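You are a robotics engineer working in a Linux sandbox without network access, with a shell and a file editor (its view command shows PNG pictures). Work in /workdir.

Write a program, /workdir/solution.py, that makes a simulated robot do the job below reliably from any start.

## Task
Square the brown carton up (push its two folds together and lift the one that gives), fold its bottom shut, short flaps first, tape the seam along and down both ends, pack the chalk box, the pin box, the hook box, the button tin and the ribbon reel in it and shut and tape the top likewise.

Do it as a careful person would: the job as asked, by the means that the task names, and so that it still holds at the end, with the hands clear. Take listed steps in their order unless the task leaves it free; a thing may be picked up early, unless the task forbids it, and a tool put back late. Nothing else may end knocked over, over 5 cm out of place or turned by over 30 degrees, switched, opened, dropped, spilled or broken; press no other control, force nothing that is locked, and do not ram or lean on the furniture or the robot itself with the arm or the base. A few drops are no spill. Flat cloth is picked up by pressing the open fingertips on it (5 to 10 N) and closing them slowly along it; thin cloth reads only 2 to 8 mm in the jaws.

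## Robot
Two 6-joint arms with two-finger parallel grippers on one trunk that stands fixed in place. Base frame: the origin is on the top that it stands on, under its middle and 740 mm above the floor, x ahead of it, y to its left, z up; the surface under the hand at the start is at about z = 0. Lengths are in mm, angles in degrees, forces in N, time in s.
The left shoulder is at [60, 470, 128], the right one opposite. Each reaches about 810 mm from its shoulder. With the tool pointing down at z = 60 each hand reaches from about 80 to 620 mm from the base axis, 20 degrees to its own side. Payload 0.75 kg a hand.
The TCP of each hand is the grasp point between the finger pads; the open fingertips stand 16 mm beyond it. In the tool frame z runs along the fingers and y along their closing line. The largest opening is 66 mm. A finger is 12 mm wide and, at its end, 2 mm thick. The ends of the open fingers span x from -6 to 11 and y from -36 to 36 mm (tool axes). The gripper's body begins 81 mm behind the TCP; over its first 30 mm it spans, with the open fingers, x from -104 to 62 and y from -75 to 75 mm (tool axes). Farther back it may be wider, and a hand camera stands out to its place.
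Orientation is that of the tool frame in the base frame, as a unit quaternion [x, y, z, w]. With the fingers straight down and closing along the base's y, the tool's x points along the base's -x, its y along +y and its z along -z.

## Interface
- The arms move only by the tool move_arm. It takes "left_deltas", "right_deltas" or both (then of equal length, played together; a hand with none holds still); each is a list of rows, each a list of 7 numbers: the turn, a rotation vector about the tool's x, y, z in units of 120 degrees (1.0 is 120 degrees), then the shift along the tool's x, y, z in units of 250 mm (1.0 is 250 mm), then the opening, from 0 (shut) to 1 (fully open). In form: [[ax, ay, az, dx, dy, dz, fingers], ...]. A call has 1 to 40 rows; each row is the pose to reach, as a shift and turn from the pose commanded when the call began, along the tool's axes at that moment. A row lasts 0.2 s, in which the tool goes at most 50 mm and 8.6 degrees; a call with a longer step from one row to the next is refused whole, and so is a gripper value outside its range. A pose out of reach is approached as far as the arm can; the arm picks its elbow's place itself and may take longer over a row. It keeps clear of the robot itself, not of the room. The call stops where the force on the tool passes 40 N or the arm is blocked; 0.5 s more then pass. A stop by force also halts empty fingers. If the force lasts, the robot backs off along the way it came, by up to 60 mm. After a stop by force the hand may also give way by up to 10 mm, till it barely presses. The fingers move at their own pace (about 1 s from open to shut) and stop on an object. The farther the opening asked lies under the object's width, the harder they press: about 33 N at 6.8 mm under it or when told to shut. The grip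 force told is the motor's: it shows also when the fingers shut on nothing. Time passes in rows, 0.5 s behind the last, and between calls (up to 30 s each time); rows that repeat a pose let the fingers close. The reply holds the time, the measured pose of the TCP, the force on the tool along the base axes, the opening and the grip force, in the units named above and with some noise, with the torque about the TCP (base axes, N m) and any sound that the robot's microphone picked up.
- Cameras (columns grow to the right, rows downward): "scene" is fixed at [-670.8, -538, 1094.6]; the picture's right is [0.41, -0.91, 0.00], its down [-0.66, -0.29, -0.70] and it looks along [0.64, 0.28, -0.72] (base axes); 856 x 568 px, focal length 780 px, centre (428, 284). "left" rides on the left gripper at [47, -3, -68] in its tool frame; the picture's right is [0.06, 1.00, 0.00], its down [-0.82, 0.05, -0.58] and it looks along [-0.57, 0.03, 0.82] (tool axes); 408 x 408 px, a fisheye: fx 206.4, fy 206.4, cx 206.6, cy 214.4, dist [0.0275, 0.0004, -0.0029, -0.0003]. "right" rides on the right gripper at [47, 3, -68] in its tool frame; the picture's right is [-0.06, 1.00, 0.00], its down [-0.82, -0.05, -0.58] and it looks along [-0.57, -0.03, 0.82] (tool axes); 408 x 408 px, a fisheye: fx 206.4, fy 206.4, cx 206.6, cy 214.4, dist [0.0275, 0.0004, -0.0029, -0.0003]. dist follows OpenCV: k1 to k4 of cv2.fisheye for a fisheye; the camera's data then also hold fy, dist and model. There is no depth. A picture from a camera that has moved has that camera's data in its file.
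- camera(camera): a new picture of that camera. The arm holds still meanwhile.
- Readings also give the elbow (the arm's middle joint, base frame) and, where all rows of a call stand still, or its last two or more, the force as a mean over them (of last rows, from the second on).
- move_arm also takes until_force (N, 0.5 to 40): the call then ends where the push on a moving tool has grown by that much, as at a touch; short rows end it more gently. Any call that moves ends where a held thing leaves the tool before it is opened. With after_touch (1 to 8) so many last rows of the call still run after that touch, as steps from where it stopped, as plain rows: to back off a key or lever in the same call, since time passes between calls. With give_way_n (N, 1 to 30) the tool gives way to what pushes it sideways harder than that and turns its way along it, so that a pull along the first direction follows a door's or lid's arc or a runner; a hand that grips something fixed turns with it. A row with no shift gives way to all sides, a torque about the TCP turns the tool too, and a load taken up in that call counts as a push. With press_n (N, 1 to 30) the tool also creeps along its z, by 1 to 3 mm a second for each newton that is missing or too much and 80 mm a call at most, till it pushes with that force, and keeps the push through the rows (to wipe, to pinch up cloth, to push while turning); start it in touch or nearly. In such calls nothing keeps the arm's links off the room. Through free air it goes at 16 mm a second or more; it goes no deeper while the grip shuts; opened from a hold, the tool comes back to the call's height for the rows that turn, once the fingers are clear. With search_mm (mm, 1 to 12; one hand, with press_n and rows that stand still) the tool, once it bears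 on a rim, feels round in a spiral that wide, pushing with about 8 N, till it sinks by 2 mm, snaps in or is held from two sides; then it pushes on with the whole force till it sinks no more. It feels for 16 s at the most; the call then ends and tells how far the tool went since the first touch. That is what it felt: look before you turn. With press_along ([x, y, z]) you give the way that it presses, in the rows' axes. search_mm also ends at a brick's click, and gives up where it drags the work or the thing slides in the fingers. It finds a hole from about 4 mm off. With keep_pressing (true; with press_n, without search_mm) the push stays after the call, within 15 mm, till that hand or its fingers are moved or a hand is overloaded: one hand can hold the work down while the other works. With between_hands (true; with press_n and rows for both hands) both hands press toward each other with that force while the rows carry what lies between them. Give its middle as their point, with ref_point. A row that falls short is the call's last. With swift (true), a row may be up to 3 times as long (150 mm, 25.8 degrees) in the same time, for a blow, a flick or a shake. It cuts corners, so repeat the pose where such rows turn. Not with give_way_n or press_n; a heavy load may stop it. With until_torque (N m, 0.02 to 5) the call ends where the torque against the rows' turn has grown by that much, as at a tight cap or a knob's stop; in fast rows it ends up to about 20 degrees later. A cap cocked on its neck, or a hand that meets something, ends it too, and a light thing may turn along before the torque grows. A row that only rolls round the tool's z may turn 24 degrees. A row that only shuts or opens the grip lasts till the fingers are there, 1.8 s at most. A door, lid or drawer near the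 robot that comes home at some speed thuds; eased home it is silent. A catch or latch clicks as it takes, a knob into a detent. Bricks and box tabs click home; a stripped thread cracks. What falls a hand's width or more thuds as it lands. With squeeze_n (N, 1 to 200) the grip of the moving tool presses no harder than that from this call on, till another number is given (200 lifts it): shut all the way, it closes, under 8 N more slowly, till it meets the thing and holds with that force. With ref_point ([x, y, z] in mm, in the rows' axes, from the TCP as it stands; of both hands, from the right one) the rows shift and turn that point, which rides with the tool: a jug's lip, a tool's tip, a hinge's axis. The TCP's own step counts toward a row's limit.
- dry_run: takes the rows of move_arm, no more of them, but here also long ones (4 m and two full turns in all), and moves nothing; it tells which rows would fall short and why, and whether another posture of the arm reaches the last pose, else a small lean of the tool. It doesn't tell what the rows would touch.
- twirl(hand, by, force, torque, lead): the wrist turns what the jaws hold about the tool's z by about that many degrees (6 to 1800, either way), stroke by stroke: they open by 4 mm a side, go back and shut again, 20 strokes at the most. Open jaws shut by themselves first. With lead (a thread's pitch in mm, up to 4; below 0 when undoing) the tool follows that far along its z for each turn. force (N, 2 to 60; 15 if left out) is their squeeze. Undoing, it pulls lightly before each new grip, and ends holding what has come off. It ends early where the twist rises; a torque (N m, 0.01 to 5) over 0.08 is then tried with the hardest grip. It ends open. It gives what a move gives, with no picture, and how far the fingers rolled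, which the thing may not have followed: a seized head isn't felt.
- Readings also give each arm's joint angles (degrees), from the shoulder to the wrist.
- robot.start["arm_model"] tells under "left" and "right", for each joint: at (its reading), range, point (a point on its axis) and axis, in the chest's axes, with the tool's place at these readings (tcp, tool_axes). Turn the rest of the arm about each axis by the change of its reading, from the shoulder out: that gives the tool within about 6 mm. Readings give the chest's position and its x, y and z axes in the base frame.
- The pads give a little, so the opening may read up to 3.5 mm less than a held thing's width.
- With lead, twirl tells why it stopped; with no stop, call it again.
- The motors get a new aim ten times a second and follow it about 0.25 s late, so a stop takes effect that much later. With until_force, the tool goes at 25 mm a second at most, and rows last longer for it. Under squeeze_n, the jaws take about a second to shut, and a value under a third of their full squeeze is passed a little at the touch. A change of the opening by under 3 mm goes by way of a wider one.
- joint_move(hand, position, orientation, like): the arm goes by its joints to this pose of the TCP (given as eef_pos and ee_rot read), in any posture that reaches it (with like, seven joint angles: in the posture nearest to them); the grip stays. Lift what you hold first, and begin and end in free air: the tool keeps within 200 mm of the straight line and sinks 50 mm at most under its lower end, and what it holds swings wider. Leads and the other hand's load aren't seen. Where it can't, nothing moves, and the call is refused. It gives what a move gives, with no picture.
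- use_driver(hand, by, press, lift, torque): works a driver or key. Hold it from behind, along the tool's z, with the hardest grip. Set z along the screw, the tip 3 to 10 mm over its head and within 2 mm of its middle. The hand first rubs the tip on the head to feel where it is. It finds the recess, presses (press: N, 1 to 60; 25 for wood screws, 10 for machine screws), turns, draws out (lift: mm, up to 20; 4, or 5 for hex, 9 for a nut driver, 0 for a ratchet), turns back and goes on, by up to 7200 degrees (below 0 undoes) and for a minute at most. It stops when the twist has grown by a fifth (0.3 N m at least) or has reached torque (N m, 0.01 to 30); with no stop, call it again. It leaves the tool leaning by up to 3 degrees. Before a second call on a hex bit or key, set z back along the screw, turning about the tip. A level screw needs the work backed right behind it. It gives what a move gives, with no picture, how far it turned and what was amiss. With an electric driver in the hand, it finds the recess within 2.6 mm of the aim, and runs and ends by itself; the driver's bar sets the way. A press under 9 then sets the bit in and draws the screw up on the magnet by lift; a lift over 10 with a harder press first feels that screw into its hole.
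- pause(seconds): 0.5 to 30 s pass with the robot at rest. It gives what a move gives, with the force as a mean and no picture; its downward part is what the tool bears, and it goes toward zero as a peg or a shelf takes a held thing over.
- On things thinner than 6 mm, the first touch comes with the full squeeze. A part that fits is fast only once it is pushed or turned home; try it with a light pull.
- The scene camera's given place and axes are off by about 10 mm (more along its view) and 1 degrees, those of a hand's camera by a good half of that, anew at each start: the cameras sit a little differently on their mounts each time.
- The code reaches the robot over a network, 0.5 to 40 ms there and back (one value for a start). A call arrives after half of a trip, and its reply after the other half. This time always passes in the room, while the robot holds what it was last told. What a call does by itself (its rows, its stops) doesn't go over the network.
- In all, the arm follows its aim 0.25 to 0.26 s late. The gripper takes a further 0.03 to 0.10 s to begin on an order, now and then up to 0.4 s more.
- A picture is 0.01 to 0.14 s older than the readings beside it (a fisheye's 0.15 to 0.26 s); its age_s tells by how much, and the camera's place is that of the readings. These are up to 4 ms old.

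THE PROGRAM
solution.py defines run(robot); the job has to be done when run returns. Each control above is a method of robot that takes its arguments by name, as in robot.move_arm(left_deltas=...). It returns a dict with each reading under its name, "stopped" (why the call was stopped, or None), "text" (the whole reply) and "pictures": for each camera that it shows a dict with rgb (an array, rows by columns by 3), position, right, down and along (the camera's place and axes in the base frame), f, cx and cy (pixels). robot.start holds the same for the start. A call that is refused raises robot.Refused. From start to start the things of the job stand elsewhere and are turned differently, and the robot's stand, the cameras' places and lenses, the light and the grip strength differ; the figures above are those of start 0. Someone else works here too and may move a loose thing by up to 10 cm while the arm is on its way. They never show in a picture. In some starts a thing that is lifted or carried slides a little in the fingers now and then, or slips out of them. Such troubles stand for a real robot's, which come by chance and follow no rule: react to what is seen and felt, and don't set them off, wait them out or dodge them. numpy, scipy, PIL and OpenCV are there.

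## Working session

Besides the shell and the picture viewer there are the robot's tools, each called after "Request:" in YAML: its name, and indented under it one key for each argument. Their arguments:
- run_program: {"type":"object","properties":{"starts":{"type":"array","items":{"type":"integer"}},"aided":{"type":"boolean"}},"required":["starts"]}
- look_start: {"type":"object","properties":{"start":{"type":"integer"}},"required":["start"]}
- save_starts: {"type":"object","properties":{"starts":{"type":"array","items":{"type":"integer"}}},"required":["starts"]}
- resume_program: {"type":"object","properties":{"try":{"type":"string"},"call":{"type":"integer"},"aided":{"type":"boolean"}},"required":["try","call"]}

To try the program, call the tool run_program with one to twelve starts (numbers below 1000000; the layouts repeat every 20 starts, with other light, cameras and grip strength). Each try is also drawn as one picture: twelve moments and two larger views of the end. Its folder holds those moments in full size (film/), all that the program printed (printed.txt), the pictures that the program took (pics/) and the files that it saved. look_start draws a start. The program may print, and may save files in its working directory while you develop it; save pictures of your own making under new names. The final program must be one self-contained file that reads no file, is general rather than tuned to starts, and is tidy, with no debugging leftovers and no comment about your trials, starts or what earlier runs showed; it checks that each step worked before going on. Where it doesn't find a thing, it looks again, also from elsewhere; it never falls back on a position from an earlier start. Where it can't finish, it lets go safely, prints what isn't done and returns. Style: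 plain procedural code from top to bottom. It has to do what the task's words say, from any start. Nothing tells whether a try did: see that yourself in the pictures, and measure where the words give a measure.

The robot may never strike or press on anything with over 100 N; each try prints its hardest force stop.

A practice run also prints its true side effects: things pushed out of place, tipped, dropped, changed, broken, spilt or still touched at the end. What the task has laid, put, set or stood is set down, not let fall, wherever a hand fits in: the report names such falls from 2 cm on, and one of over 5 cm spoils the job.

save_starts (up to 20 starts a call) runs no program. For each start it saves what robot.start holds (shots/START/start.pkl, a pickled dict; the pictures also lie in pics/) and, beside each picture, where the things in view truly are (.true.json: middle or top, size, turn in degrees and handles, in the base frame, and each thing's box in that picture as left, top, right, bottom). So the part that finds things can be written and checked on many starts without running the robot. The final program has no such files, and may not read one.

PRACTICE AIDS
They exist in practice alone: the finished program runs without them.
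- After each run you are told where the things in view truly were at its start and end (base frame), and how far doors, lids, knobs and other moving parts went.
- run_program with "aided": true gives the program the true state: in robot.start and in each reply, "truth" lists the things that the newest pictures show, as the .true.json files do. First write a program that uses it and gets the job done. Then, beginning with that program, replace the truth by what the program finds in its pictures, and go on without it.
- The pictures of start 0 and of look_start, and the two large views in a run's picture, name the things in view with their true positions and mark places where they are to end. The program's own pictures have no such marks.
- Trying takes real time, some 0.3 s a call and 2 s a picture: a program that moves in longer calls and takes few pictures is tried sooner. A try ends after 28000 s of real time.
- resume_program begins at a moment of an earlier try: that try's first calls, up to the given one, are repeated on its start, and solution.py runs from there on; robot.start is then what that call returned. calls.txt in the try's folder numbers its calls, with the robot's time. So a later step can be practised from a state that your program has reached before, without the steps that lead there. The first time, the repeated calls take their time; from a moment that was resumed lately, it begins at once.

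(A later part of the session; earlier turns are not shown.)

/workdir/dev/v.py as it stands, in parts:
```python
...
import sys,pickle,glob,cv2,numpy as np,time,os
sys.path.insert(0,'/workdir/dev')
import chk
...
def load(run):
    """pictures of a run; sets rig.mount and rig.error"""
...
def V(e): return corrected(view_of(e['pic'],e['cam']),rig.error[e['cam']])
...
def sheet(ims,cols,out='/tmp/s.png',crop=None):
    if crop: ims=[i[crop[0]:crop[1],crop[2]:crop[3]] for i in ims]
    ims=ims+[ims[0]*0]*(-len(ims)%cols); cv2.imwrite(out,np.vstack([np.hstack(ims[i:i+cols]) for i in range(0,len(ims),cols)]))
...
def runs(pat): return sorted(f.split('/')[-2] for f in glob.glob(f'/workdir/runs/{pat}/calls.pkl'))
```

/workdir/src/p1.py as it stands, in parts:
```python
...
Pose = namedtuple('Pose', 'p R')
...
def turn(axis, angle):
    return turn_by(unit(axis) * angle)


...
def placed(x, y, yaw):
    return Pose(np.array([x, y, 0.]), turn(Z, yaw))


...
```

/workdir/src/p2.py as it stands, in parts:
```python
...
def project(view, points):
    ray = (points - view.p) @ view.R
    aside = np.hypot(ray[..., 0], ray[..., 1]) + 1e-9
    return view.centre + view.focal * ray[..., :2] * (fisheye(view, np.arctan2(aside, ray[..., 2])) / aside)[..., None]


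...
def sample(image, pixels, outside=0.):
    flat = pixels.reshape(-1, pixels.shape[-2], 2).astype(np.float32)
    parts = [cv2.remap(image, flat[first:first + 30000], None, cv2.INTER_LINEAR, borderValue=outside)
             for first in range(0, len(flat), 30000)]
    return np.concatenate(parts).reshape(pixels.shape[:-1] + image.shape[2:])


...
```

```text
truly, at the start (base frame, mm): chalk box middle [257.0, 81.0, 26.0], turned -102.0 degrees; brown carton inside top [78.0, -288.0, 79.0], turned -83.0 degrees; pin box middle [133.0, -83.0, 23.0], turned -95.0 degrees; hook box middle [148.0, 16.0, 25.0], turned -99.0 degrees; button tin middle [229.0, -103.0, 26.0], turned -98.0 degrees; ribbon reel middle [245.0, -12.0, 26.0], turned -108.0 degrees; carton leaflet middle [455.0, -359.0, 133.0], turned -93.0 degrees; brown carton back top flap middle [219.0, -422.0, 11.0], turned to 0.0 degrees (shut 90.0, open 0.0); purple shorts middle [465.0, 284.0, 22.0]; brown carton back wall middle [135.0, -432.0, 11.0], turned to 178.0 degrees (shut 90.0, open 0.0); brown carton front top flap middle [201.0, -273.0, 2.0], turned to 0.0 degrees (shut 90.0, open 0.0); brown carton left top flap middle [193.0, -239.0, 8.0], turned to 0.0 degrees (shut 90.0, open 0.0); red tape gun middle [144.0, -651.0, 29.0], turned 13.0 degrees; brown carton left wall middle [113.0, -248.0, 8.0], turned to 2.0 degrees (shut 90.0, open 0.0); brown carton back bottom flap middle [52.0, -442.0, 11.0], turned to 0.0 degrees (shut 90.0, open 0.0); brown carton front bottom flap middle [34.0, -293.0, 2.0], turned to 0.0 degrees (shut 90.0, open 0.0)
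truly, at the end (base frame, mm): chalk box middle [257.0, 81.0, 26.0], turned -102.0 degrees; brown carton inside top [76.0, -290.0, 79.0], turned -82.0 degrees; pin box middle [133.0, -83.0, 23.0], turned -95.0 degrees; hook box middle [148.0, 16.0, 25.0], turned -99.0 degrees; button tin middle [222.0, -85.0, 26.0], turned -99.0 degrees; ribbon reel middle [245.0, -12.0, 26.0], turned -108.0 degrees; purple shorts middle [465.0, 284.0, 22.0]; brown carton right wall middle [140.0, -468.0, 4.0], turned to 2.0 degrees (shut 90.0, open 0.0); trimmings board middle [196.0, -3.0, 6.0], turned -98.0 degrees; brown carton right top flap middle [219.0, -457.0, 5.0], turned to 0.3 degrees (shut 90.0, open 0.0); brown carton back wall middle [135.0, -433.0, 11.0], turned to 178.0 degrees (shut 90.0, open 0.0); brown carton back bottom flap middle [52.0, -444.0, 11.0], turned to 0.0 degrees (shut 90.0, open 0.0); brown carton back top flap middle [218.0, -422.0, 11.0], turned to 0.0 degrees (shut 90.0, open 0.0); red tape gun middle [349.0, -117.0, 35.0], turned -145.0 degrees
truly, parts that move: brown carton back top flap turns from 90 (shut) to 0 (open) degrees: 0 at the start, 0 to 0 on the way, 0 at the end; brown carton back wall turns from 90 (shut) to 0 (open) degrees: 178 at the start, 178 to 178 on the way, 178 at the end; brown carton front top flap turns from 90 (shut) to 0 (open) degrees: 0 at the start, 0 to 0 on the way, 0 at the end; brown carton left top flap turns from 90 (shut) to 0 (open) degrees: 0 at the start, 0 to 0.4 on the way, 0.4 at the end; brown carton left wall turns from 90 (shut) to 0 (open) degrees: 2 at the start, 2 to 2 on the way, 2 at the end; brown carton back bottom flap turns from 90 (shut) to 0 (open) degrees: 0 at the start, 0 to 0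 on the way, 0 at the end; brown carton front bottom flap turns from 90 (shut) to 0 (open) degrees: 0 at the start, 0 to 0.1 on the way, 0.1 at the end; brown carton left bottom flap turns from 90 (shut) to 0 (open) degrees: 0 at the start, 0 to 0 on the way, 0 at the end

start 145: the program ran to its end; ended at 150 s after 96 calls; force stops 0; side effects: none; picture: runs/071_start145/film.png
truly, at the start (base frame, mm): chalk box middle [364.0, -40.0, 26.0], turned 179.0 degrees; brown carton inside top [83.0, -274.0, 79.0], turned -66.0 degrees; pin box middle [180.0, 50.0, 23.0], turned -174.0 degrees; hook box middle [280.0, 54.0, 25.0], turned -178.0 degrees; button tin middle [178.0, -48.0, 26.0], turned -178.0 degrees; ribbon reel middle [270.0, -46.0, 26.0], turned 172.0 degrees; carton leaflet middle [475.0, -335.0, 133.0], turned -94.0 degrees; brown carton back top flap middle [257.0, -361.0, 11.0], turned to 0.0 degrees (shut 90.0, open 0.0); purple shorts middle [465.0, 284.0, 22.0]; brown carton back wall middle [180.0, -395.0, 11.0], turned to 178.0 degrees (shut 90.0, open 0.0); brown carton back bottom flap middle [104.0, -429.0, 11.0], turned to 0.0 degrees (shut 90.0, open 0.0); brown carton front top flap middle [196.0, -224.0, 2.0], turned to 0.0 degrees (shut 90.0, open 0.0); brown carton left top flap middle [178.0, -194.0, 8.0], turned to 0.0 degrees (shut 90.0, open 0.0); red tape gun middle [170.0, -683.0, 29.0], turned -18.0 degrees; brown carton left wall middle [105.0, -226.0, 8.0], turned to 2.0 degrees (shut 90.0, open 0.0); brown carton front bottom flap middle [43.0, -292.0, 2.0], turned to 0.0 degrees (shut 90.0, open 0.0)
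truly, at the end (base frame, mm): chalk box middle [364.0, -40.0, 26.0], turned 179.0 degrees; brown carton inside top [18.0, -313.0, 79.0], turned -59.0 degrees; pin box middle [180.0, 50.0, 23.0], turned -174.0 degrees; hook box middle [280.0, 54.0, 25.0], turned -178.0 degrees; button tin middle [178.0, -48.0, 26.0], turned -178.0 degrees; ribbon reel middle [270.0, -46.0, 26.0], turned 172.0 degrees; purple shorts middle [465.0, 284.0, 22.0]; brown carton back bottom flap middle [57.0, -464.0, 11.0], turned to 0.3 degrees (shut 90.0, open 0.0); trimmings board middle [270.0, 4.0, 6.0], turned -178.0 degrees; brown carton right wall middle [147.0, -452.0, 4.0], turned to 2.0 degrees (shut 90.0, open 0.0); brown carton back wall middle [129.0, -421.0, 11.0], turned to 178.0 degrees (shut 90.0, open 0.0); brown carton right top flap middle [216.0, -411.0, 4.0], turned to -0.1 degrees (shut 90.0, open 0.0); brown carton back top flap middle [201.0, -378.0, 11.0], turned to 0.5 degrees (shut 90.0, open 0.0)
truly, parts that move: brown carton back top flap turns from 90 (shut) to 0 (open) degrees: 0 at the start, 0 to 0.5 on the way, 0.5 at the end; brown carton back wall turns from 90 (shut) to 0 (open) degrees: 178 at the start, 178 to 178 on the way, 178 at the end; brown carton back bottom flap turns from 90 (shut) to 0 (open) degrees: 0 at the start, 0 to 0.3 on the way, 0.3 at the end; brown carton front top flap turns from 90 (shut) to 0 (open) degrees: 0 at the start, 0 to 0.5 on the way, 0.5 at the end; brown carton left top flap turns from 90 (shut) to 0 (open) degrees: 0 at the start, -0.4 to 0 on the way, -0.4 at the end; brown carton left wall turns from 90 (shut) to 0 (open) degrees: 2 at the start, 2 to 2 on the way, 2 at the end; brown carton front bottom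 flap turns from 90 (shut) to 0 (open) degrees: 0 at the start, 0 to 0 on the way, 0 at the end; brown carton left bottom flap turns from 90 (shut) to 0 (open) degrees: 0 at the start, 0 to 0 on the way, 0 at the end

start 147: the program ran to its end; ended at 128 s after 77 calls; force stops 0; side effects: none; picture: runs/071_start147/film.png
truly, at the start (base frame, mm): chalk box middle [256.0, 164.0, 26.0], turned -105.0 degrees; brown carton inside top [31.0, -212.0, 79.0], turned -111.0 degrees; pin box middle [125.0, 6.0, 23.0], turned -98.0 degrees; hook box middle [144.0, 104.0, 25.0], turned -102.0 degrees; button tin middle [220.0, -18.0, 26.0], turned -101.0 degrees; ribbon reel middle [240.0, 72.0, 26.0], turned -111.0 degrees; carton leaflet middle [402.0, -312.0, 133.0], turned -85.0 degrees; purple shorts middle [414.0, 334.0, 22.0]; brown carton back top flap middle [94.0, -395.0, 11.0], turned to 0.0 degrees (shut 90.0, open 0.0); brown carton front top flap middle [147.0, -255.0, 2.0], turned to 0.0 degrees (shut 90.0, open 0.0); brown carton left top flap middle [156.0, -221.0, 8.0], turned to 0.0 degrees (shut 90.0, open 0.0); brown carton back wall middle [16.0, -366.0, 11.0], turned to 178.0 degrees (shut 90.0, open 0.0); brown carton left wall middle [81.0, -193.0, 8.0], turned to 2.0 degrees (shut 90.0, open 0.0); red tape gun middle [93.0, -637.0, 29.0], turned 3.0 degrees; brown carton back bottom flap middle [-63.0, -336.0, 11.0], turned to 0.0 degrees (shut 90.0, open 0.0); brown carton front bottom flap middle [-10.0, -196.0, 2.0], turned to 0.0 degrees (shut 90.0, open 0.0)
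truly, at the end (base frame, mm): chalk box middle [256.0, 164.0, 26.0], turned -105.0 degrees; brown carton inside top [31.0, -212.0, 79.0], turned -111.0 degrees; pin box middle [125.0, 6.0, 23.0], turned -98.0 degrees; hook box middle [144.0, 104.0, 25.0], turned -102.0 degrees; button tin middle [220.0, -18.0, 26.0], turned -101.0 degrees; ribbon reel middle [240.0, 72.0, 26.0], turned -111.0 degrees; red tape gun middle [94.0, -657.0, 29.0], turned -6.0 degrees; trimmings board middle [191.0, 83.0, 6.0], turned -101.0 degrees; purple shorts middle [414.0, 334.0, 22.0]; brown carton back top flap middle [94.0, -395.0, 11.0], turned to 0.0 degrees (shut 90.0, open 0.0); brown carton back wall middle [16.0, -366.0, 11.0], turned to 178.0 degrees (shut 90.0, open 0.0)
truly, parts that move: brown carton back top flap turns from 90 (shut) to 0 (open) degrees: 0 at the start, 0 to 0 on the way, 0 at the end; brown carton front top flap turns from 90 (shut) to 0 (open) degrees: 0 at the start, -0.5 to 0 on the way, -0.5 at the end; brown carton left top flap turns from 90 (shut) to 0 (open) degrees: 0 at the start, 0 to 0.8 on the way, 0.8 at the end; brown carton back wall turns from 90 (shut) to 0 (open) degrees: 178 at the start, 178 to 178 on the way, 178 at the end; brown carton left wall turns from 90 (shut) to 0 (open) degrees: 2 at the start, 2 to 2 on the way, 2 at the end; brown carton back bottom flap turns from 90 (shut) to 0 (open) degrees: 0 at the start, 0 to 0 on the way, 0 at the end; brown carton front bottom flap turns from 90 (shut) to 0 (open) degrees: 0 at the start, 0 to 0 on the way, 0 at the end; brown carton left bottom flap turns from 90 (shut) to 0 (open) degrees: 0 at the start, 0 to 0 on the way, 0 at the end

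start 149: the program ran to its end; ended at 144 s after 98 calls; force stops 1, the hardest at 42 N; side effects: none; picture: runs/071_start149/film.png
truly, at the start (base frame, mm): brown carton middle [139.0, -283.0, 2.0], turned -84.0 degrees; chalk box middle [246.0, 290.0, 26.0], turned -115.0 degrees; brown carton inside top [99.0, -287.0, 79.0], turned -84.0 degrees; pin box middle [89.0, 158.0, 23.0], turned -108.0 degrees; hook box middle [126.0, 252.0, 25.0], turned -112.0 degrees; button tin middle [178.0, 117.0, 26.0], turned -111.0 degrees; ribbon reel middle [214.0, 202.0, 26.0], turned -121.0 degrees; carton leaflet middle [420.0, -295.0, 133.0], turned -90.0 degrees; brown carton front top flap middle [222.0, -275.0, 2.0], turned to 0.0 degrees (shut 90.0, open 0.0); brown carton left top flap middle [215.0, -241.0, 8.0], turned to 0.0 degrees (shut 90.0, open 0.0); green t-shirt middle [583.0, 54.0, 29.0]; brown carton back top flap middle [237.0, -424.0, 11.0], turned to 0.0 degrees (shut 90.0, open 0.0); trimmings board middle [168.0, 222.0, 6.0], turned -111.0 degrees; brown carton left wall middle [135.0, -248.0, 8.0], turned to 2.0 degrees (shut 90.0, open 0.0); purple shorts middle [414.0, 334.0, 22.0]; brown carton back wall middle [154.0, -433.0, 11.0], turned to 178.0 degrees (shut 90.0, open 0.0)
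truly, at the end (base frame, mm): brown carton middle [138.0, -285.0, 2.0], turned -85.0 degrees; chalk box middle [246.0, 290.0, 26.0], turned -115.0 degrees; pin box middle [89.0, 158.0, 23.0], turned -108.0 degrees; hook box middle [126.0, 252.0, 25.0], turned -112.0 degrees; button tin middle [178.0, 117.0, 26.0], turned -111.0 degrees; ribbon reel middle [214.0, 202.0, 26.0], turned -121.0 degrees; trimmings board middle [168.0, 222.0, 6.0], turned -111.0 degrees; purple shorts middle [414.0, 334.0, 22.0]; brown carton right wall middle [155.0, -469.0, 4.0], turned to 2.0 degrees (shut 90.0, open 0.0); brown carton back bottom flap middle [69.0, -442.0, 11.0], turned to -0.1 degrees (shut 90.0, open 0.0); brown carton back wall middle [152.0, -434.0, 11.0], turned to 178.0 degrees (shut 90.0, open 0.0); brown carton right top flap middle [235.0, -462.0, 4.0], turned to -0.1 degrees (shut 90.0, open 0.0); brown carton back top flap middle [236.0, -426.0, 11.0], turned to 0.5 degrees (shut 90.0, open 0.0)
truly, parts that move: brown carton front top flap turns from 90 (shut) to 0 (open) degrees: 0 at the start, 0 to 0.1 on the way, 0 at the end; brown carton left top flap turns from 90 (shut) to 0 (open) degrees: 0 at the start, 0 to 0.3 on the way, 0.3 at the end; brown carton back top flap turns from 90 (shut) to 0 (open) degrees: 0 at the start, 0 to 0.6 on the way, 0.5 at the end; brown carton left wall turns from 90 (shut) to 0 (open) degrees: 2 at the start, 2 to 2 on the way, 2 at the end; brown carton back wall turns from 90 (shut) to 0 (open) degrees: 178 at the start, 178 to 178 on the way, 178 at the end; brown carton left bottom flap turns from 90 (shut) to 0 (open) degrees: 0 at the start, -0.4 to 0 on the way, -0.4 at the end; brown carton front bottom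 flap turns from 90 (shut) to 0 (open) degrees: 0 at the start, 0 to 0.7 on the way, 0.7 at the end; brown carton back bottom flap turns from 90 (shut) to 0 (open) degrees: 0 at the start, -0.1 to 0 on the way, -0.1 at the end

start 151: the program ran to its end; ended at 123 s after 83 calls; force stops 0; side effects: none; picture: runs/071_start151/film.png
truly, at the start (base frame, mm): brown carton middle [138.0, -253.0, 2.0], turned -92.0 degrees; chalk box middle [188.0, 60.0, 26.0], turned 87.0 degrees; brown carton inside top [99.0, -251.0, 79.0], turned -92.0 degrees; pin box middle [282.0, 242.0, 23.0], turned 95.0 degrees; hook box middle [284.0, 142.0, 25.0], turned 91.0 degrees; button tin middle [184.0, 246.0, 26.0], turned 91.0 degrees; ribbon reel middle [184.0, 154.0, 26.0], turned 81.0 degrees; carton leaflet middle [470.0, -345.0, 133.0], turned -90.0 degrees; trimmings board middle [234.0, 153.0, 6.0], turned 91.0 degrees; brown carton left top flap middle [220.0, -221.0, 8.0], turned to 0.0 degrees (shut 90.0, open 0.0); brown carton front top flap middle [222.0, -256.0, 2.0], turned to 0.0 degrees (shut 90.0, open 0.0); purple shorts middle [464.0, 284.0, 22.0]; brown carton back top flap middle [216.0, -406.0, 11.0], turned to 0.0 degrees (shut 90.0, open 0.0); brown carton left wall middle [140.0, -217.0, 8.0], turned to 2.0 degrees (shut 90.0, open 0.0); green t-shirt middle [633.0, 4.0, 29.0]; brown carton back wall middle [132.0, -402.0, 11.0], turned to 178.0 degrees (shut 90.0, open 0.0)
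truly, at the end (base frame, mm): brown carton middle [138.0, -253.0, 2.0], turned -92.0 degrees; chalk box middle [188.0, 60.0, 26.0], turned 87.0 degrees; brown carton inside top [99.0, -251.0, 79.0], turned -92.0 degrees; pin box middle [282.0, 242.0, 23.0], turned 95.0 degrees; hook box middle [284.0, 142.0, 25.0], turned 91.0 degrees; button tin middle [184.0, 246.0, 26.0], turned 91.0 degrees; ribbon reel middle [184.0, 154.0, 26.0], turned 81.0 degrees; trimmings board middle [234.0, 153.0, 6.0], turned 91.0 degrees; purple shorts middle [464.0, 284.0, 22.0]; brown carton right top flap middle [211.0, -441.0, 4.0], turned to -0.0 degrees (shut 90.0, open 0.0); brown carton back wall middle [132.0, -402.0, 11.0], turned to 178.0 degrees (shut 90.0, open 0.0); brown carton back top flap middle [216.0, -406.0, 11.0], turned to 0.0 degrees (shut 90.0, open 0.0); brown carton back bottom flap middle [48.0, -399.0, 11.0], turned to 0.0 degrees (shut 90.0, open 0.0)
truly, parts that move: brown carton left top flap turns from 90 (shut) to 0 (open) degrees: 0 at the start, 0 to 0.4 on the way, 0.4 at the end; brown carton front top flap turns from 90 (shut) to 0 (open) degrees: 0 at the start, 0 to 0 on the way, -0 at the end; brown carton back top flap turns from 90 (shut) to 0 (open) degrees: 0 at the start, 0 to 0 on the way, 0 at the end; brown carton left wall turns from 90 (shut) to 0 (open) degrees: 2 at the start, 2 to 2 on the way, 2 at the end; brown carton back wall turns from 90 (shut) to 0 (open) degrees: 178 at the start, 178 to 178 on the way, 178 at the end; brown carton left bottom flap turns from 90 (shut) to 0 (open) degrees: 0 at the start, 0 to 0.1 on the way, 0.1 at the end; brown carton front bottom flap turns from 90 (shut) to 0 (open) degrees: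 0 at the start, 0 to 0 on the way, 0 at the end; brown carton back bottom flap turns from 90 (shut) to 0 (open) degrees: 0 at the start, 0 to 0 on the way, 0 at the end

start 152: the program ran to its end; ended at 131 s after 77 calls; force stops 0; side effects: none; picture: runs/071_start152/film.png
truly, at the start (base frame, mm): brown carton middle [135.0, -227.0, 2.0], turned -98.0 degrees; chalk box middle [272.0, 204.0, 26.0], turned -102.0 degrees; brown carton inside top [96.0, -221.0, 79.0], turned -98.0 degrees; pin box middle [150.0, 39.0, 23.0], turned -95.0 degrees; hook box middle [164.0, 138.0, 25.0], turned -99.0 degrees; button tin middle [246.0, 20.0, 26.0], turned -98.0 degrees; ribbon reel middle [261.0, 110.0, 26.0], turned -108.0 degrees; carton leaflet middle [484.0, -352.0, 133.0], turned -79.0 degrees; trimmings board middle [212.0, 119.0, 6.0], turned -98.0 degrees; brown carton left top flap middle [219.0, -203.0, 8.0], turned to 0.0 degrees (shut 90.0, open 0.0); brown carton back top flap middle [196.0, -387.0, 11.0], turned to 0.0 degrees (shut 90.0, open 0.0); brown carton left wall middle [140.0, -192.0, 8.0], turned to 2.0 degrees (shut 90.0, open 0.0); brown carton right top flap middle [187.0, -421.0, 4.0], turned to -0.0 degrees (shut 90.0, open 0.0); brown carton front top flap middle [218.0, -239.0, 2.0], turned to 0.0 degrees (shut 90.0, open 0.0); brown carton left bottom flap middle [61.0, -180.0, 8.0], turned to 0.0 degrees (shut 90.0, open 0.0); brown carton back wall middle [113.0, -375.0, 11.0], turned to 178.0 degrees (shut 90.0, open 0.0)
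truly, at the end (base frame, mm): brown carton middle [134.0, -226.0, 2.0], turned -98.0 degrees; chalk box middle [272.0, 204.0, 26.0], turned -102.0 degrees; brown carton inside top [95.0, -221.0, 79.0], turned -98.0 degrees; pin box middle [150.0, 39.0, 23.0], turned -95.0 degrees; hook box middle [164.0, 138.0, 25.0], turned -99.0 degrees; button tin middle [246.0, 20.0, 26.0], turned -98.0 degrees; ribbon reel middle [261.0, 110.0, 26.0], turned -108.0 degrees; red tape gun middle [126.0, -664.0, 29.0], turned -1.0 degrees; trimmings board middle [212.0, 119.0, 6.0], turned -98.0 degrees; purple shorts middle [465.0, 284.0, 22.0]; brown carton right top flap middle [187.0, -421.0, 4.0], turned to -0.1 degrees (shut 90.0, open 0.0); brown carton back top flap middle [196.0, -386.0, 11.0], turned to 0.5 degrees (shut 90.0, open 0.0); brown carton back wall middle [113.0, -375.0, 11.0], turned to 178.0 degrees (shut 90.0, open 0.0); brown carton back bottom flap middle [30.0, -363.0, 11.0], turned to 0.2 degrees (shut 90.0, open 0.0)
truly, parts that move: brown carton left top flap turns from 90 (shut) to 0 (open) degrees: 0 at the start, 0 to 0.4 on the way, 0.3 at the end; brown carton back top flap turns from 90 (shut) to 0 (open) degrees: 0 at the start, 0 to 0.5 on the way, 0.5 at the end; brown carton left wall turns from 90 (shut) to 0 (open) degrees: 2 at the start, 2 to 2 on the way, 2 at the end; brown carton right top flap turns from 90 (shut) to 0 (open) degrees: -0 at the start, -0.1 to 0.1 on the way, -0.1 at the end; brown carton front top flap turns from 90 (shut) to 0 (open) degrees: 0 at the start, 0 to 0 on the way, 0 at the end; brown carton left bottom flap turns from 90 (shut) to 0 (open) degrees: 0 at the start, 0 to 0 on the way, 0 at the end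; brown carton back wall turns from 90 (shut) to 0 (open) degrees: 178 at the start, 178 to 178 on the way, 178 at the end; brown carton front bottom flap turns from 90 (shut) to 0 (open) degrees: 0 at the start, 0 to 0 on the way, 0 at the end

start 155: the program ran to its end; ended at 131 s after 77 calls; force stops 0; side effects: none; picture: runs/071_start155/film.png
truly, at the start (base frame, mm): brown carton middle [61.0, -239.0, 2.0], turned -99.0 degrees; chalk box middle [115.0, -52.0, 26.0], turned 87.0 degrees; brown carton inside top [22.0, -232.0, 79.0], turned -99.0 degrees; pin box middle [212.0, 129.0, 23.0], turned 94.0 degrees; hook box middle [212.0, 29.0, 25.0], turned 90.0 degrees; button tin middle [114.0, 134.0, 26.0], turned 90.0 degrees; ribbon reel middle [112.0, 42.0, 26.0], turned 80.0 degrees; trimmings board middle [162.0, 41.0, 6.0], turned 90.0 degrees; brown carton left top flap middle [145.0, -217.0, 8.0], turned to 0.0 degrees (shut 90.0, open 0.0); carton leaflet middle [436.0, -271.0, 133.0], turned -81.0 degrees; brown carton front top flap middle [144.0, -252.0, 2.0], turned to 0.0 degrees (shut 90.0, open 0.0); brown carton left wall middle [67.0, -204.0, 8.0], turned to 2.0 degrees (shut 90.0, open 0.0); green t-shirt middle [583.0, 54.0, 29.0]; brown carton back top flap middle [120.0, -400.0, 11.0], turned to 0.0 degrees (shut 90.0, open 0.0); brown carton left bottom flap middle [-12.0, -191.0, 8.0], turned to 0.0 degrees (shut 90.0, open 0.0); brown carton back wall middle [37.0, -387.0, 11.0], turned to 178.0 degrees (shut 90.0, open 0.0)
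truly, at the end (base frame, mm): brown carton middle [23.0, -237.0, 2.0], turned -91.0 degrees; chalk box middle [115.0, -52.0, 26.0], turned 87.0 degrees; brown carton inside top [-16.0, -237.0, 79.0], turned -91.0 degrees; pin box middle [212.0, 129.0, 23.0], turned 94.0 degrees; hook box middle [212.0, 29.0, 25.0], turned 90.0 degrees; button tin middle [114.0, 134.0, 26.0], turned 90.0 degrees; ribbon reel middle [112.0, 42.0, 26.0], turned 80.0 degrees; red tape gun middle [128.0, -662.0, 29.0], turned 16.0 degrees; purple shorts middle [414.0, 334.0, 22.0]; trimmings board middle [162.0, 41.0, 6.0], turned 90.0 degrees; brown carton back top flap middle [105.0, -388.0, 11.0], turned to 0.0 degrees (shut 90.0, open 0.0); brown carton back wall middle [21.0, -387.0, 11.0], turned to 178.0 degrees (shut 90.0, open 0.0); brown carton back bottom flap middle [-62.0, -386.0, 11.0], turned to -0.0 degrees (shut 90.0, open 0.0)
truly, parts that move: brown carton left top flap turns from 90 (shut) to 0 (open) degrees: 0 at the start, 0 to 0.7 on the way, 0.7 at the end; brown carton front top flap turns from 90 (shut) to 0 (open) degrees: 0 at the start, -0.3 to 0 on the way, -0.3 at the end; brown carton left wall turns from 90 (shut) to 0 (open) degrees: 2 at the start, 2 to 2 on the way, 2 at the end; brown carton back top flap turns from 90 (shut) to 0 (open) degrees: 0 at the start, 0 to 0 on the way, 0 at the end; brown carton left bottom flap turns from 90 (shut) to 0 (open) degrees: 0 at the start, 0 to 0 on the way, 0 at the end; brown carton back wall turns from 90 (shut) to 0 (open) degrees: 178 at the start, 178 to 178 on the way, 178 at the end; brown carton front bottom flap turns from 90 (shut) to 0 (open) degrees: 0 at the start, 0 to 0 on the way, 0 at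 the end; brown carton back bottom flap turns from 90 (shut) to 0 (open) degrees: 0 at the start, 0 to 0 on the way, -0 at the end

start 157: the program ran to its end; ended at 141 s after 88 calls; force stops 0; side effects: tape gun on the floor; picture: runs/071_start157/film.png
truly, at the start (base frame, mm): chalk box middle [397.0, -25.0, 26.0], turned -174.0 degrees; brown carton inside top [90.0, -268.0, 79.0], turned -71.0 degrees; pin box middle [203.0, 40.0, 23.0], turned -167.0 degrees; hook box middle [301.0, 57.0, 25.0], turned -171.0 degrees; button tin middle [214.0, -57.0, 26.0], turned -170.0 degrees; ribbon reel middle [305.0, -43.0, 26.0], turned 180.0 degrees; carton leaflet middle [498.0, -362.0, 133.0], turned -87.0 degrees; brown carton back top flap middle [255.0, -371.0, 11.0], turned to 0.0 degrees (shut 90.0, open 0.0); brown carton back wall middle [175.0, -398.0, 11.0], turned to 178.0 degrees (shut 90.0, open 0.0); purple shorts middle [464.0, 284.0, 22.0]; brown carton front top flap middle [207.0, -229.0, 2.0], turned to 0.0 degrees (shut 90.0, open 0.0); brown carton left top flap middle [192.0, -197.0, 8.0], turned to 0.0 degrees (shut 90.0, open 0.0); brown carton left wall middle [116.0, -222.0, 8.0], turned to 2.0 degrees (shut 90.0, open 0.0); brown carton back bottom flap middle [96.0, -424.0, 11.0], turned to 0.0 degrees (shut 90.0, open 0.0); brown carton front bottom flap middle [48.0, -282.0, 2.0], turned to 0.0 degrees (shut 90.0, open 0.0); red tape gun middle [180.0, -632.0, 29.0], turned 7.0 degrees
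truly, at the end (base frame, mm): brown carton middle [121.0, -258.0, 2.0], turned -71.0 degrees; chalk box middle [397.0, -25.0, 26.0], turned -174.0 degrees; brown carton inside top [83.0, -270.0, 79.0], turned -71.0 degrees; pin box middle [203.0, 40.0, 23.0], turned -167.0 degrees; hook box middle [301.0, 57.0, 25.0], turned -171.0 degrees; button tin middle [214.0, -57.0, 26.0], turned -170.0 degrees; ribbon reel middle [305.0, -43.0, 26.0], turned 180.0 degrees; purple shorts middle [464.0, 284.0, 22.0]; trimmings board middle [298.0, 6.0, 6.0], turned -170.0 degrees; brown carton back bottom flap middle [90.0, -427.0, 11.0], turned to -0.0 degrees (shut 90.0, open 0.0); brown carton right wall middle [181.0, -433.0, 4.0], turned to 2.0 degrees (shut 90.0, open 0.0); brown carton back wall middle [170.0, -399.0, 11.0], turned to 178.0 degrees (shut 90.0, open 0.0); brown carton right top flap middle [257.0, -406.0, 4.0], turned to 0.1 degrees (shut 90.0, open 0.0); brown carton back top flap middle [249.0, -372.0, 11.0], turned to 0.0 degrees (shut 90.0, open 0.0)
truly, parts that move: brown carton back top flap turns from 90 (shut) to 0 (open) degrees: 0 at the start, 0 to 0 on the way, 0 at the end; brown carton back wall turns from 90 (shut) to 0 (open) degrees: 178 at the start, 178 to 178 on the way, 178 at the end; brown carton front top flap turns from 90 (shut) to 0 (open) degrees: 0 at the start, 0 to 0.1 on the way, 0.1 at the end; brown carton left top flap turns from 90 (shut) to 0 (open) degrees: 0 at the start, 0 to 0.3 on the way, 0.3 at the end; brown carton left wall turns from 90 (shut) to 0 (open) degrees: 2 at the start, 2 to 2 on the way, 2 at the end; brown carton back bottom flap turns from 90 (shut) to 0 (open) degrees: 0 at the start, 0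 to 0 on the way, -0 at the end; brown carton front bottom flap turns from 90 (shut) to 0 (open) degrees: 0 at the start, 0 to 0 on the way, 0 at the end; brown carton left bottom flap turns from 90 (shut) to 0 (open) degrees: 0 at the start, 0 to 0 on the way, 0 at the end

start 158: the program ran to its end; ended at 145 s after 88 calls; force stops 0; side effects: tape gun on the floor; picture: runs/071_start158/film.png
truly, at the start (base frame, mm): brown carton middle [186.0, -181.0, 2.0], turned -107.0 degrees; chalk box middle [356.0, 7.0, 26.0], turned 175.0 degrees; brown carton inside top [148.0, -169.0, 79.0], turned -107.0 degrees; pin box middle [178.0, 110.0, 23.0], turned -178.0 degrees; hook box middle [278.0, 107.0, 25.0], turned 178.0 degrees; button tin middle [170.0, 12.0, 26.0], turned 178.0 degrees; ribbon reel middle [262.0, 7.0, 26.0], turned 168.0 degrees; trimmings board middle [265.0, 57.0, 6.0], turned 178.0 degrees; carton leaflet middle [502.0, -334.0, 133.0], turned -93.0 degrees; purple shorts middle [464.0, 284.0, 22.0]; brown carton back top flap middle [223.0, -349.0, 11.0], turned to 0.0 degrees (shut 90.0, open 0.0); brown carton left top flap middle [273.0, -170.0, 8.0], turned to 0.0 degrees (shut 90.0, open 0.0); brown carton left wall middle [196.0, -147.0, 8.0], turned to 2.0 degrees (shut 90.0, open 0.0); brown carton front top flap middle [266.0, -205.0, 2.0], turned to 0.0 degrees (shut 90.0, open 0.0); green t-shirt middle [633.0, 4.0, 29.0]; brown carton left bottom flap middle [120.0, -124.0, 8.0], turned to 0.0 degrees (shut 90.0, open 0.0)
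truly, at the end (base frame, mm): brown carton middle [186.0, -181.0, 2.0], turned -107.0 degrees; chalk box middle [356.0, 7.0, 26.0], turned 175.0 degrees; brown carton inside top [148.0, -169.0, 79.0], turned -107.0 degrees; pin box middle [178.0, 110.0, 23.0], turned -178.0 degrees; hook box middle [278.0, 107.0, 25.0], turned 178.0 degrees; button tin middle [170.0, 12.0, 26.0], turned 178.0 degrees; ribbon reel middle [262.0, 7.0, 26.0], turned 168.0 degrees; trimmings board middle [265.0, 57.0, 6.0], turned 178.0 degrees; purple shorts middle [464.0, 284.0, 22.0]; brown carton right top flap middle [209.0, -381.0, 4.0], turned to -0.1 degrees (shut 90.0, open 0.0)
truly, parts that move: brown carton back top flap turns from 90 (shut) to 0 (open) degrees: 0 at the start, 0 to 0.6 on the way, 0.5 at the end; brown carton left top flap turns from 90 (shut) to 0 (open) degrees: 0 at the start, -0.1 to 0 on the way, -0.1 at the end; brown carton left wall turns from 90 (shut) to 0 (open) degrees: 2 at the start, 2 to 2 on the way, 2 at the end; brown carton front top flap turns from 90 (shut) to 0 (open) degrees: 0 at the start, 0 to 0.4 on the way, 0.4 at the end; brown carton left bottom flap turns from 90 (shut) to 0 (open) degrees: 0 at the start, 0 to 0 on the way, 0 at the end; brown carton back wall turns from 90 (shut) to 0 (open) degrees: 178 at the start, 178 to 178 on the way, 178 at the end; brown carton front bottom flap turns from 90 (shut) to 0 (open) degrees: 0 at the start, 0 to 0 on the way, 0 at the end; brown carton back bottom flap turns from 90 (shut) to 0 (open) degrees: 0 at the start, 0 to 0 on the way, 0 at the end
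```

```bash
cd /workdir; for r in runs/071*; do echo "== ${r:14}"; grep -E '^>> (!|PRINT|CRASH|gun|case|home|  [0-9]+ see tape)' $r/log.txt | cut -c4-170; done
```

```text
== 140
  34 see tape gun err -4,-1,-1 m0.75 pics 1 val  true 
  48 see tape gun err -4,-1,-1 m0.79 pics 1 val  true 
case 1
!63  None heard: thud
gun 381,-129,34 c 287,-140,42 177.0 normal [-34.0, 118.0]
PRINT 80 Setback: the hand has not got the tape gun.
PRINT 93 Setback: the tape gun is not to be seen.
gun 381,-129,34 c 287,-141,42 178.0 normal [-33.0, 116.0]
home 84,-664,-2 1
== 141
  34 see tape gun err 11,-3,1 m0.91 pics 1 val  true 
  48 see tape gun err 11,-2,1 m0.94 pics 1 val  true 
case 1
!63  None heard: thud, thud
gun 265,-305,32 c 198,-238,38 146.0 flipped [-2.0, 78.0]
  90 see tape gun err 11,-2,1 m0.85 pics 1 val  true 
gun 68,-666,29 c 163,-673,29 -15.0 normal [0.0, 58.0]
home 94,-661,-2 -9
== 142
  34 see tape gun err 6,-2,1 m0.87 pics 1 val  true 
  48 see tape gun err 6,-2,1 m0.91 pics 1 val  true 
  62 see tape gun err 6,-2,1 m0.90 pics 1 val  true 
case 1
!76  None heard: thud
gun 377,-111,32 c 325,-189,49 -124.0 normal [-64.0, 163.0]
PRINT 93 Setback: the hand has not got the tape gun.
PRINT 106 Setback: the tape gun is not to be seen.
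home 79,-666,-1 -3
== 143
  34 see tape gun err 6,4,1 m0.89 pics 1 val  true 
case 0
!49  None heard: thud
gun 415,-49,35 c 349,-117,35 -145.0 normal [-13.0, 83.0]
PRINT 60 Setback: a place is out of reach.
PRINT 73 Setback: the tape gun is not to be seen.
gun 415,-49,35 c 349,-117,35 -145.0 normal [-13.0, 83.0]
home 62,-685,-2 14
== 145
  34 see tape gun err -2,1,0 m0.86 pics 1 val  true 
!42 take_gun stopped in row 10 (right hand): the held thing left the tool; the commanded pose is now the measured one 
PRINT 42 Setback: a thing has slipped from the right hand.
  47 see tape gun err -1,1,1 m0.82 pics 1 val  true 
case 0
!62  None heard: thud
gun 420,-250,74 c 326,-241,61 175.0 flipped [-8.0, 131.0]
PRINT 79 Setback: the hand has not got the tape gun.
PRINT 92 Setback: the tape gun is not to be seen.
home 74,-670,-1 -18
== 147
  34 see tape gun err -10,-2,0 m0.87 pics 1 val  true 
case 1
!49  None heard: thud
gun 411,-321,21 c 317,-332,27 -163.0 flipped [-13.0, 68.0]
  76 see tape gun err -9,-2,0 m0.85 pics 1 val  true 
gun -1,-665,29 c 94,-657,29 -6.0 normal [0.0, 58.0]
home -8,-661,-2 3
== 149
  34 see tape gun err 4,1,1 m0.83 pics 1 val  true 
  48 see tape gun err 4,1,1 m0.86 pics 1 val  true 
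case 3
gun 224,-322,43 c 141,-278,60 152.0 normal [-53.0, 173.0]
!81 fetch_gun stopped in row 1 (right hand): the force on the tool passed its limit at 42 N (the readings are from after the stop); the commanded pose is now the measu
PRINT 81 Setback: stopped in row 1 (right hand): the force on the tool passed its limit at 42 N (the readings are from after the stop); the commanded pose is now the m
PRINT 94 Setback: the tape gun is not to be seen.
home 22,-667,-1 0
== 151
  34 see tape gun err 6,-2,1 m0.87 pics 1 val  true 
case 0
!49  None heard: thud
gun 387,-120,32 c 324,-189,49 -133.0 normal [-64.0, 163.0]
PRINT 66 Setback: the hand has not got the tape gun.
PRINT 79 Setback: the tape gun is not to be seen.
home 73,-703,-1 1
== 152
  34 see tape gun err 11,-2,1 m0.88 pics 1 val  true 
case 1
!49  None heard: thud
gun 348,-343,27 c 308,-256,30 126.0 flipped [-12.0, 72.0]
  76 see tape gun err 10,-2,2 m0.84 pics 1 val  true 
gun 33,-680,29 c 126,-664,29 -1.0 normal [0.0, 58.0]
home 47,-681,-2 0
== 155
  34 see tape gun err -8,-2,0 m0.91 pics 1 val  true 
case 0
!49  None heard: thud
gun 433,-180,138 c 369,-221,82 -152.0 normal [-48.0, 211.0]
  76 see tape gun err -9,-2,0 m0.91 pics 1 val  true 
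gun 44,-705,29 c 128,-662,29 16.0 normal [0.0, 58.0]
home 42,-702,-2 21
== 157
  34 see tape gun err 8,1,0 m0.84 pics 1 val  true 
case 0
!49  None heard: thud
gun 435,-187,69 c 354,-237,60 -148.0 flipped [-16.0, 136.0]
!68 fetch_gun None the right upper arm leant on something, up to 19 N
!69 fetch_gun None the right upper arm leant on something, up to 17 N
!73 fetch_gun None heard: thud
PRINT 84 Setback: the tape gun is not to be seen.
home 98,-658,-2 7
== 158
  34 see tape gun err 3,-1,1 m0.93 pics 1 val  true 
case 1
!49  None heard: thud
gun 388,-328,89 c 299,-299,74 162.0 flipped [8.0, 139.0]
!73 fetch_gun None heard: thud
PRINT 84 Setback: the tape gun is not to be seen.
home 93,-669,-1 13
```

```bash
cd /workdir; export OMP_NUM_THREADS=1; cat > /tmp/k.py <<'E'
import sys; sys.path.insert(0,'/workdir/dev')
from v import *
ims=[]
for run in runs('071*'):
    E=[e for e in load(run) if e['label']=='' and e['cam']=='right']
    im=np.ascontiguousarray(E[1]['pic']['rgb'][10:330,40:370,::-1]); cv2.putText(im,run[9:],(3,14),0,0.5,(0,255,0),1); ims.append(im)
sheet(ims,4)
E
python3 /tmp/k.py
```

```text
(no output)
```

View /tmp/s.png

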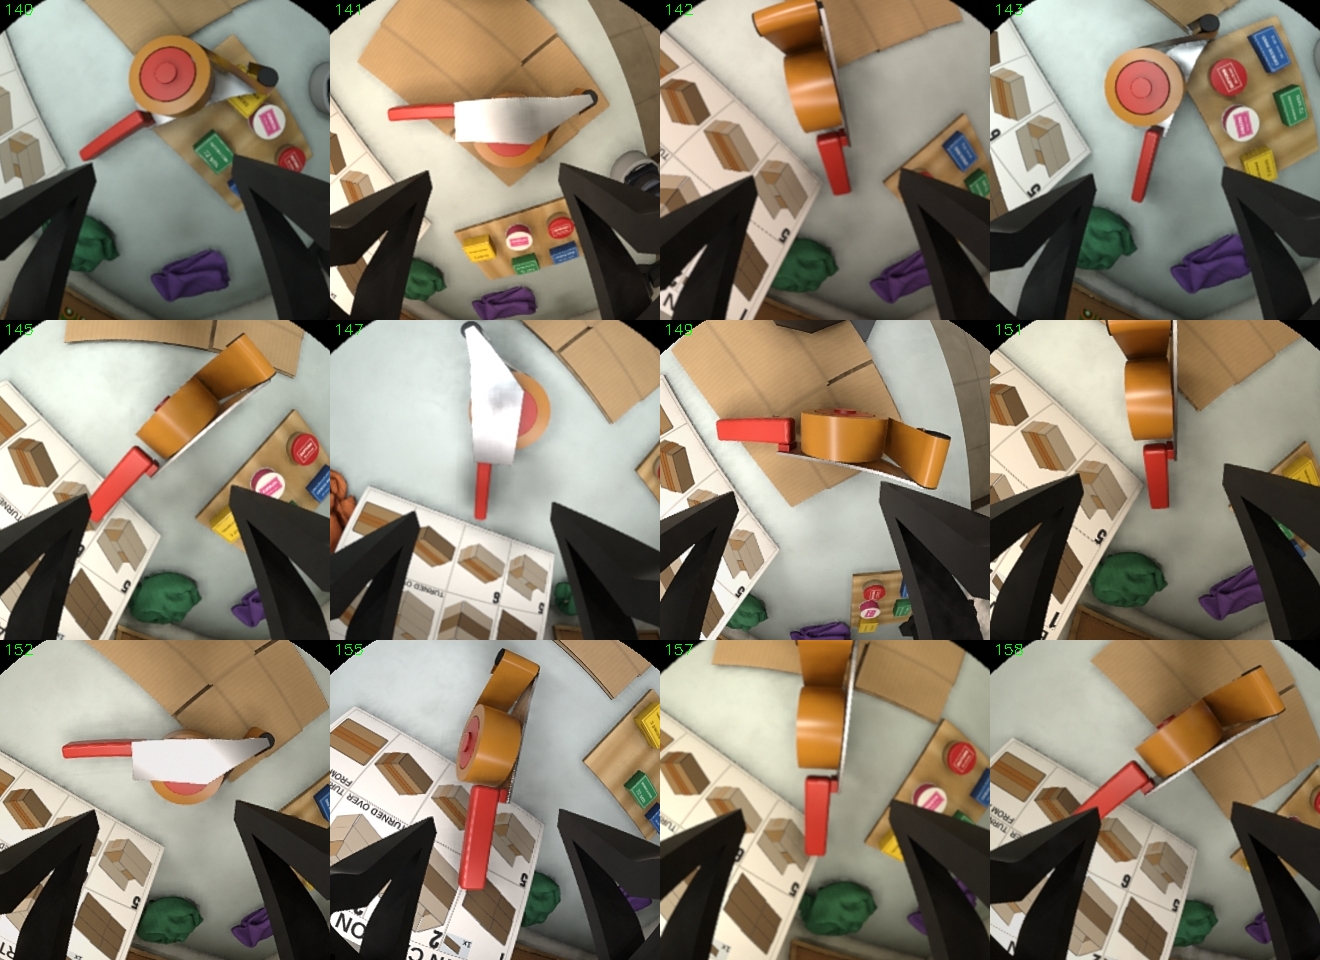

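```bash
cd /workdir; export OMP_NUM_THREADS=1; cat > /tmp/k.py <<'E'
import sys; sys.path.insert(0,'/workdir/dev')
from v import *
ims=[]
for run in ('071_start147','071_start152','071_start141'):
    A=load(run); E=[e for e in A if e['label']=='' and e['cam']=='right']; t=[e for e in A if e['cam']=='scene'][0]['truth'].get('red tape gun') or E[1]['truth']['red tape gun']
    P=placed(*t['handles'][0][:2],t['yaw']); G=Pose(P.p+Z*(t['centre'][2]+29),P.R@turn(X,180)); v=V(E[1]); k=3
    xs=np.arange(-80,270,1/k); ys=np.arange(-60,90,1/k)
    grid=G.p+(X*xs[None,:,None]+Y*ys[:,None,None])@G.R.T
    im=sample(E[1]['pic']['rgb'][:,:,::-1].copy(),project(v,grid),0)
    for x in range(-50,270,50): cv2.line(im,(int((x+80)*k),0),(int((x+80)*k),15),(0,255,0),1); cv2.putText(im,str(x),(int((x+80)*k),28),0,0.4,(0,255,0),1)
    for y in range(-50,90,25): cv2.line(im,(0,int((y+60)*k)),(15,int((y+60)*k)),(0,255,0),1); cv2.putText(im,str(y),(18,int((y+60)*k)),0,0.4,(0,255,0),1)
    ims.append(im)
sheet(ims[:2],1)
E
python3 /tmp/k.py
```

```text
(no output)
```

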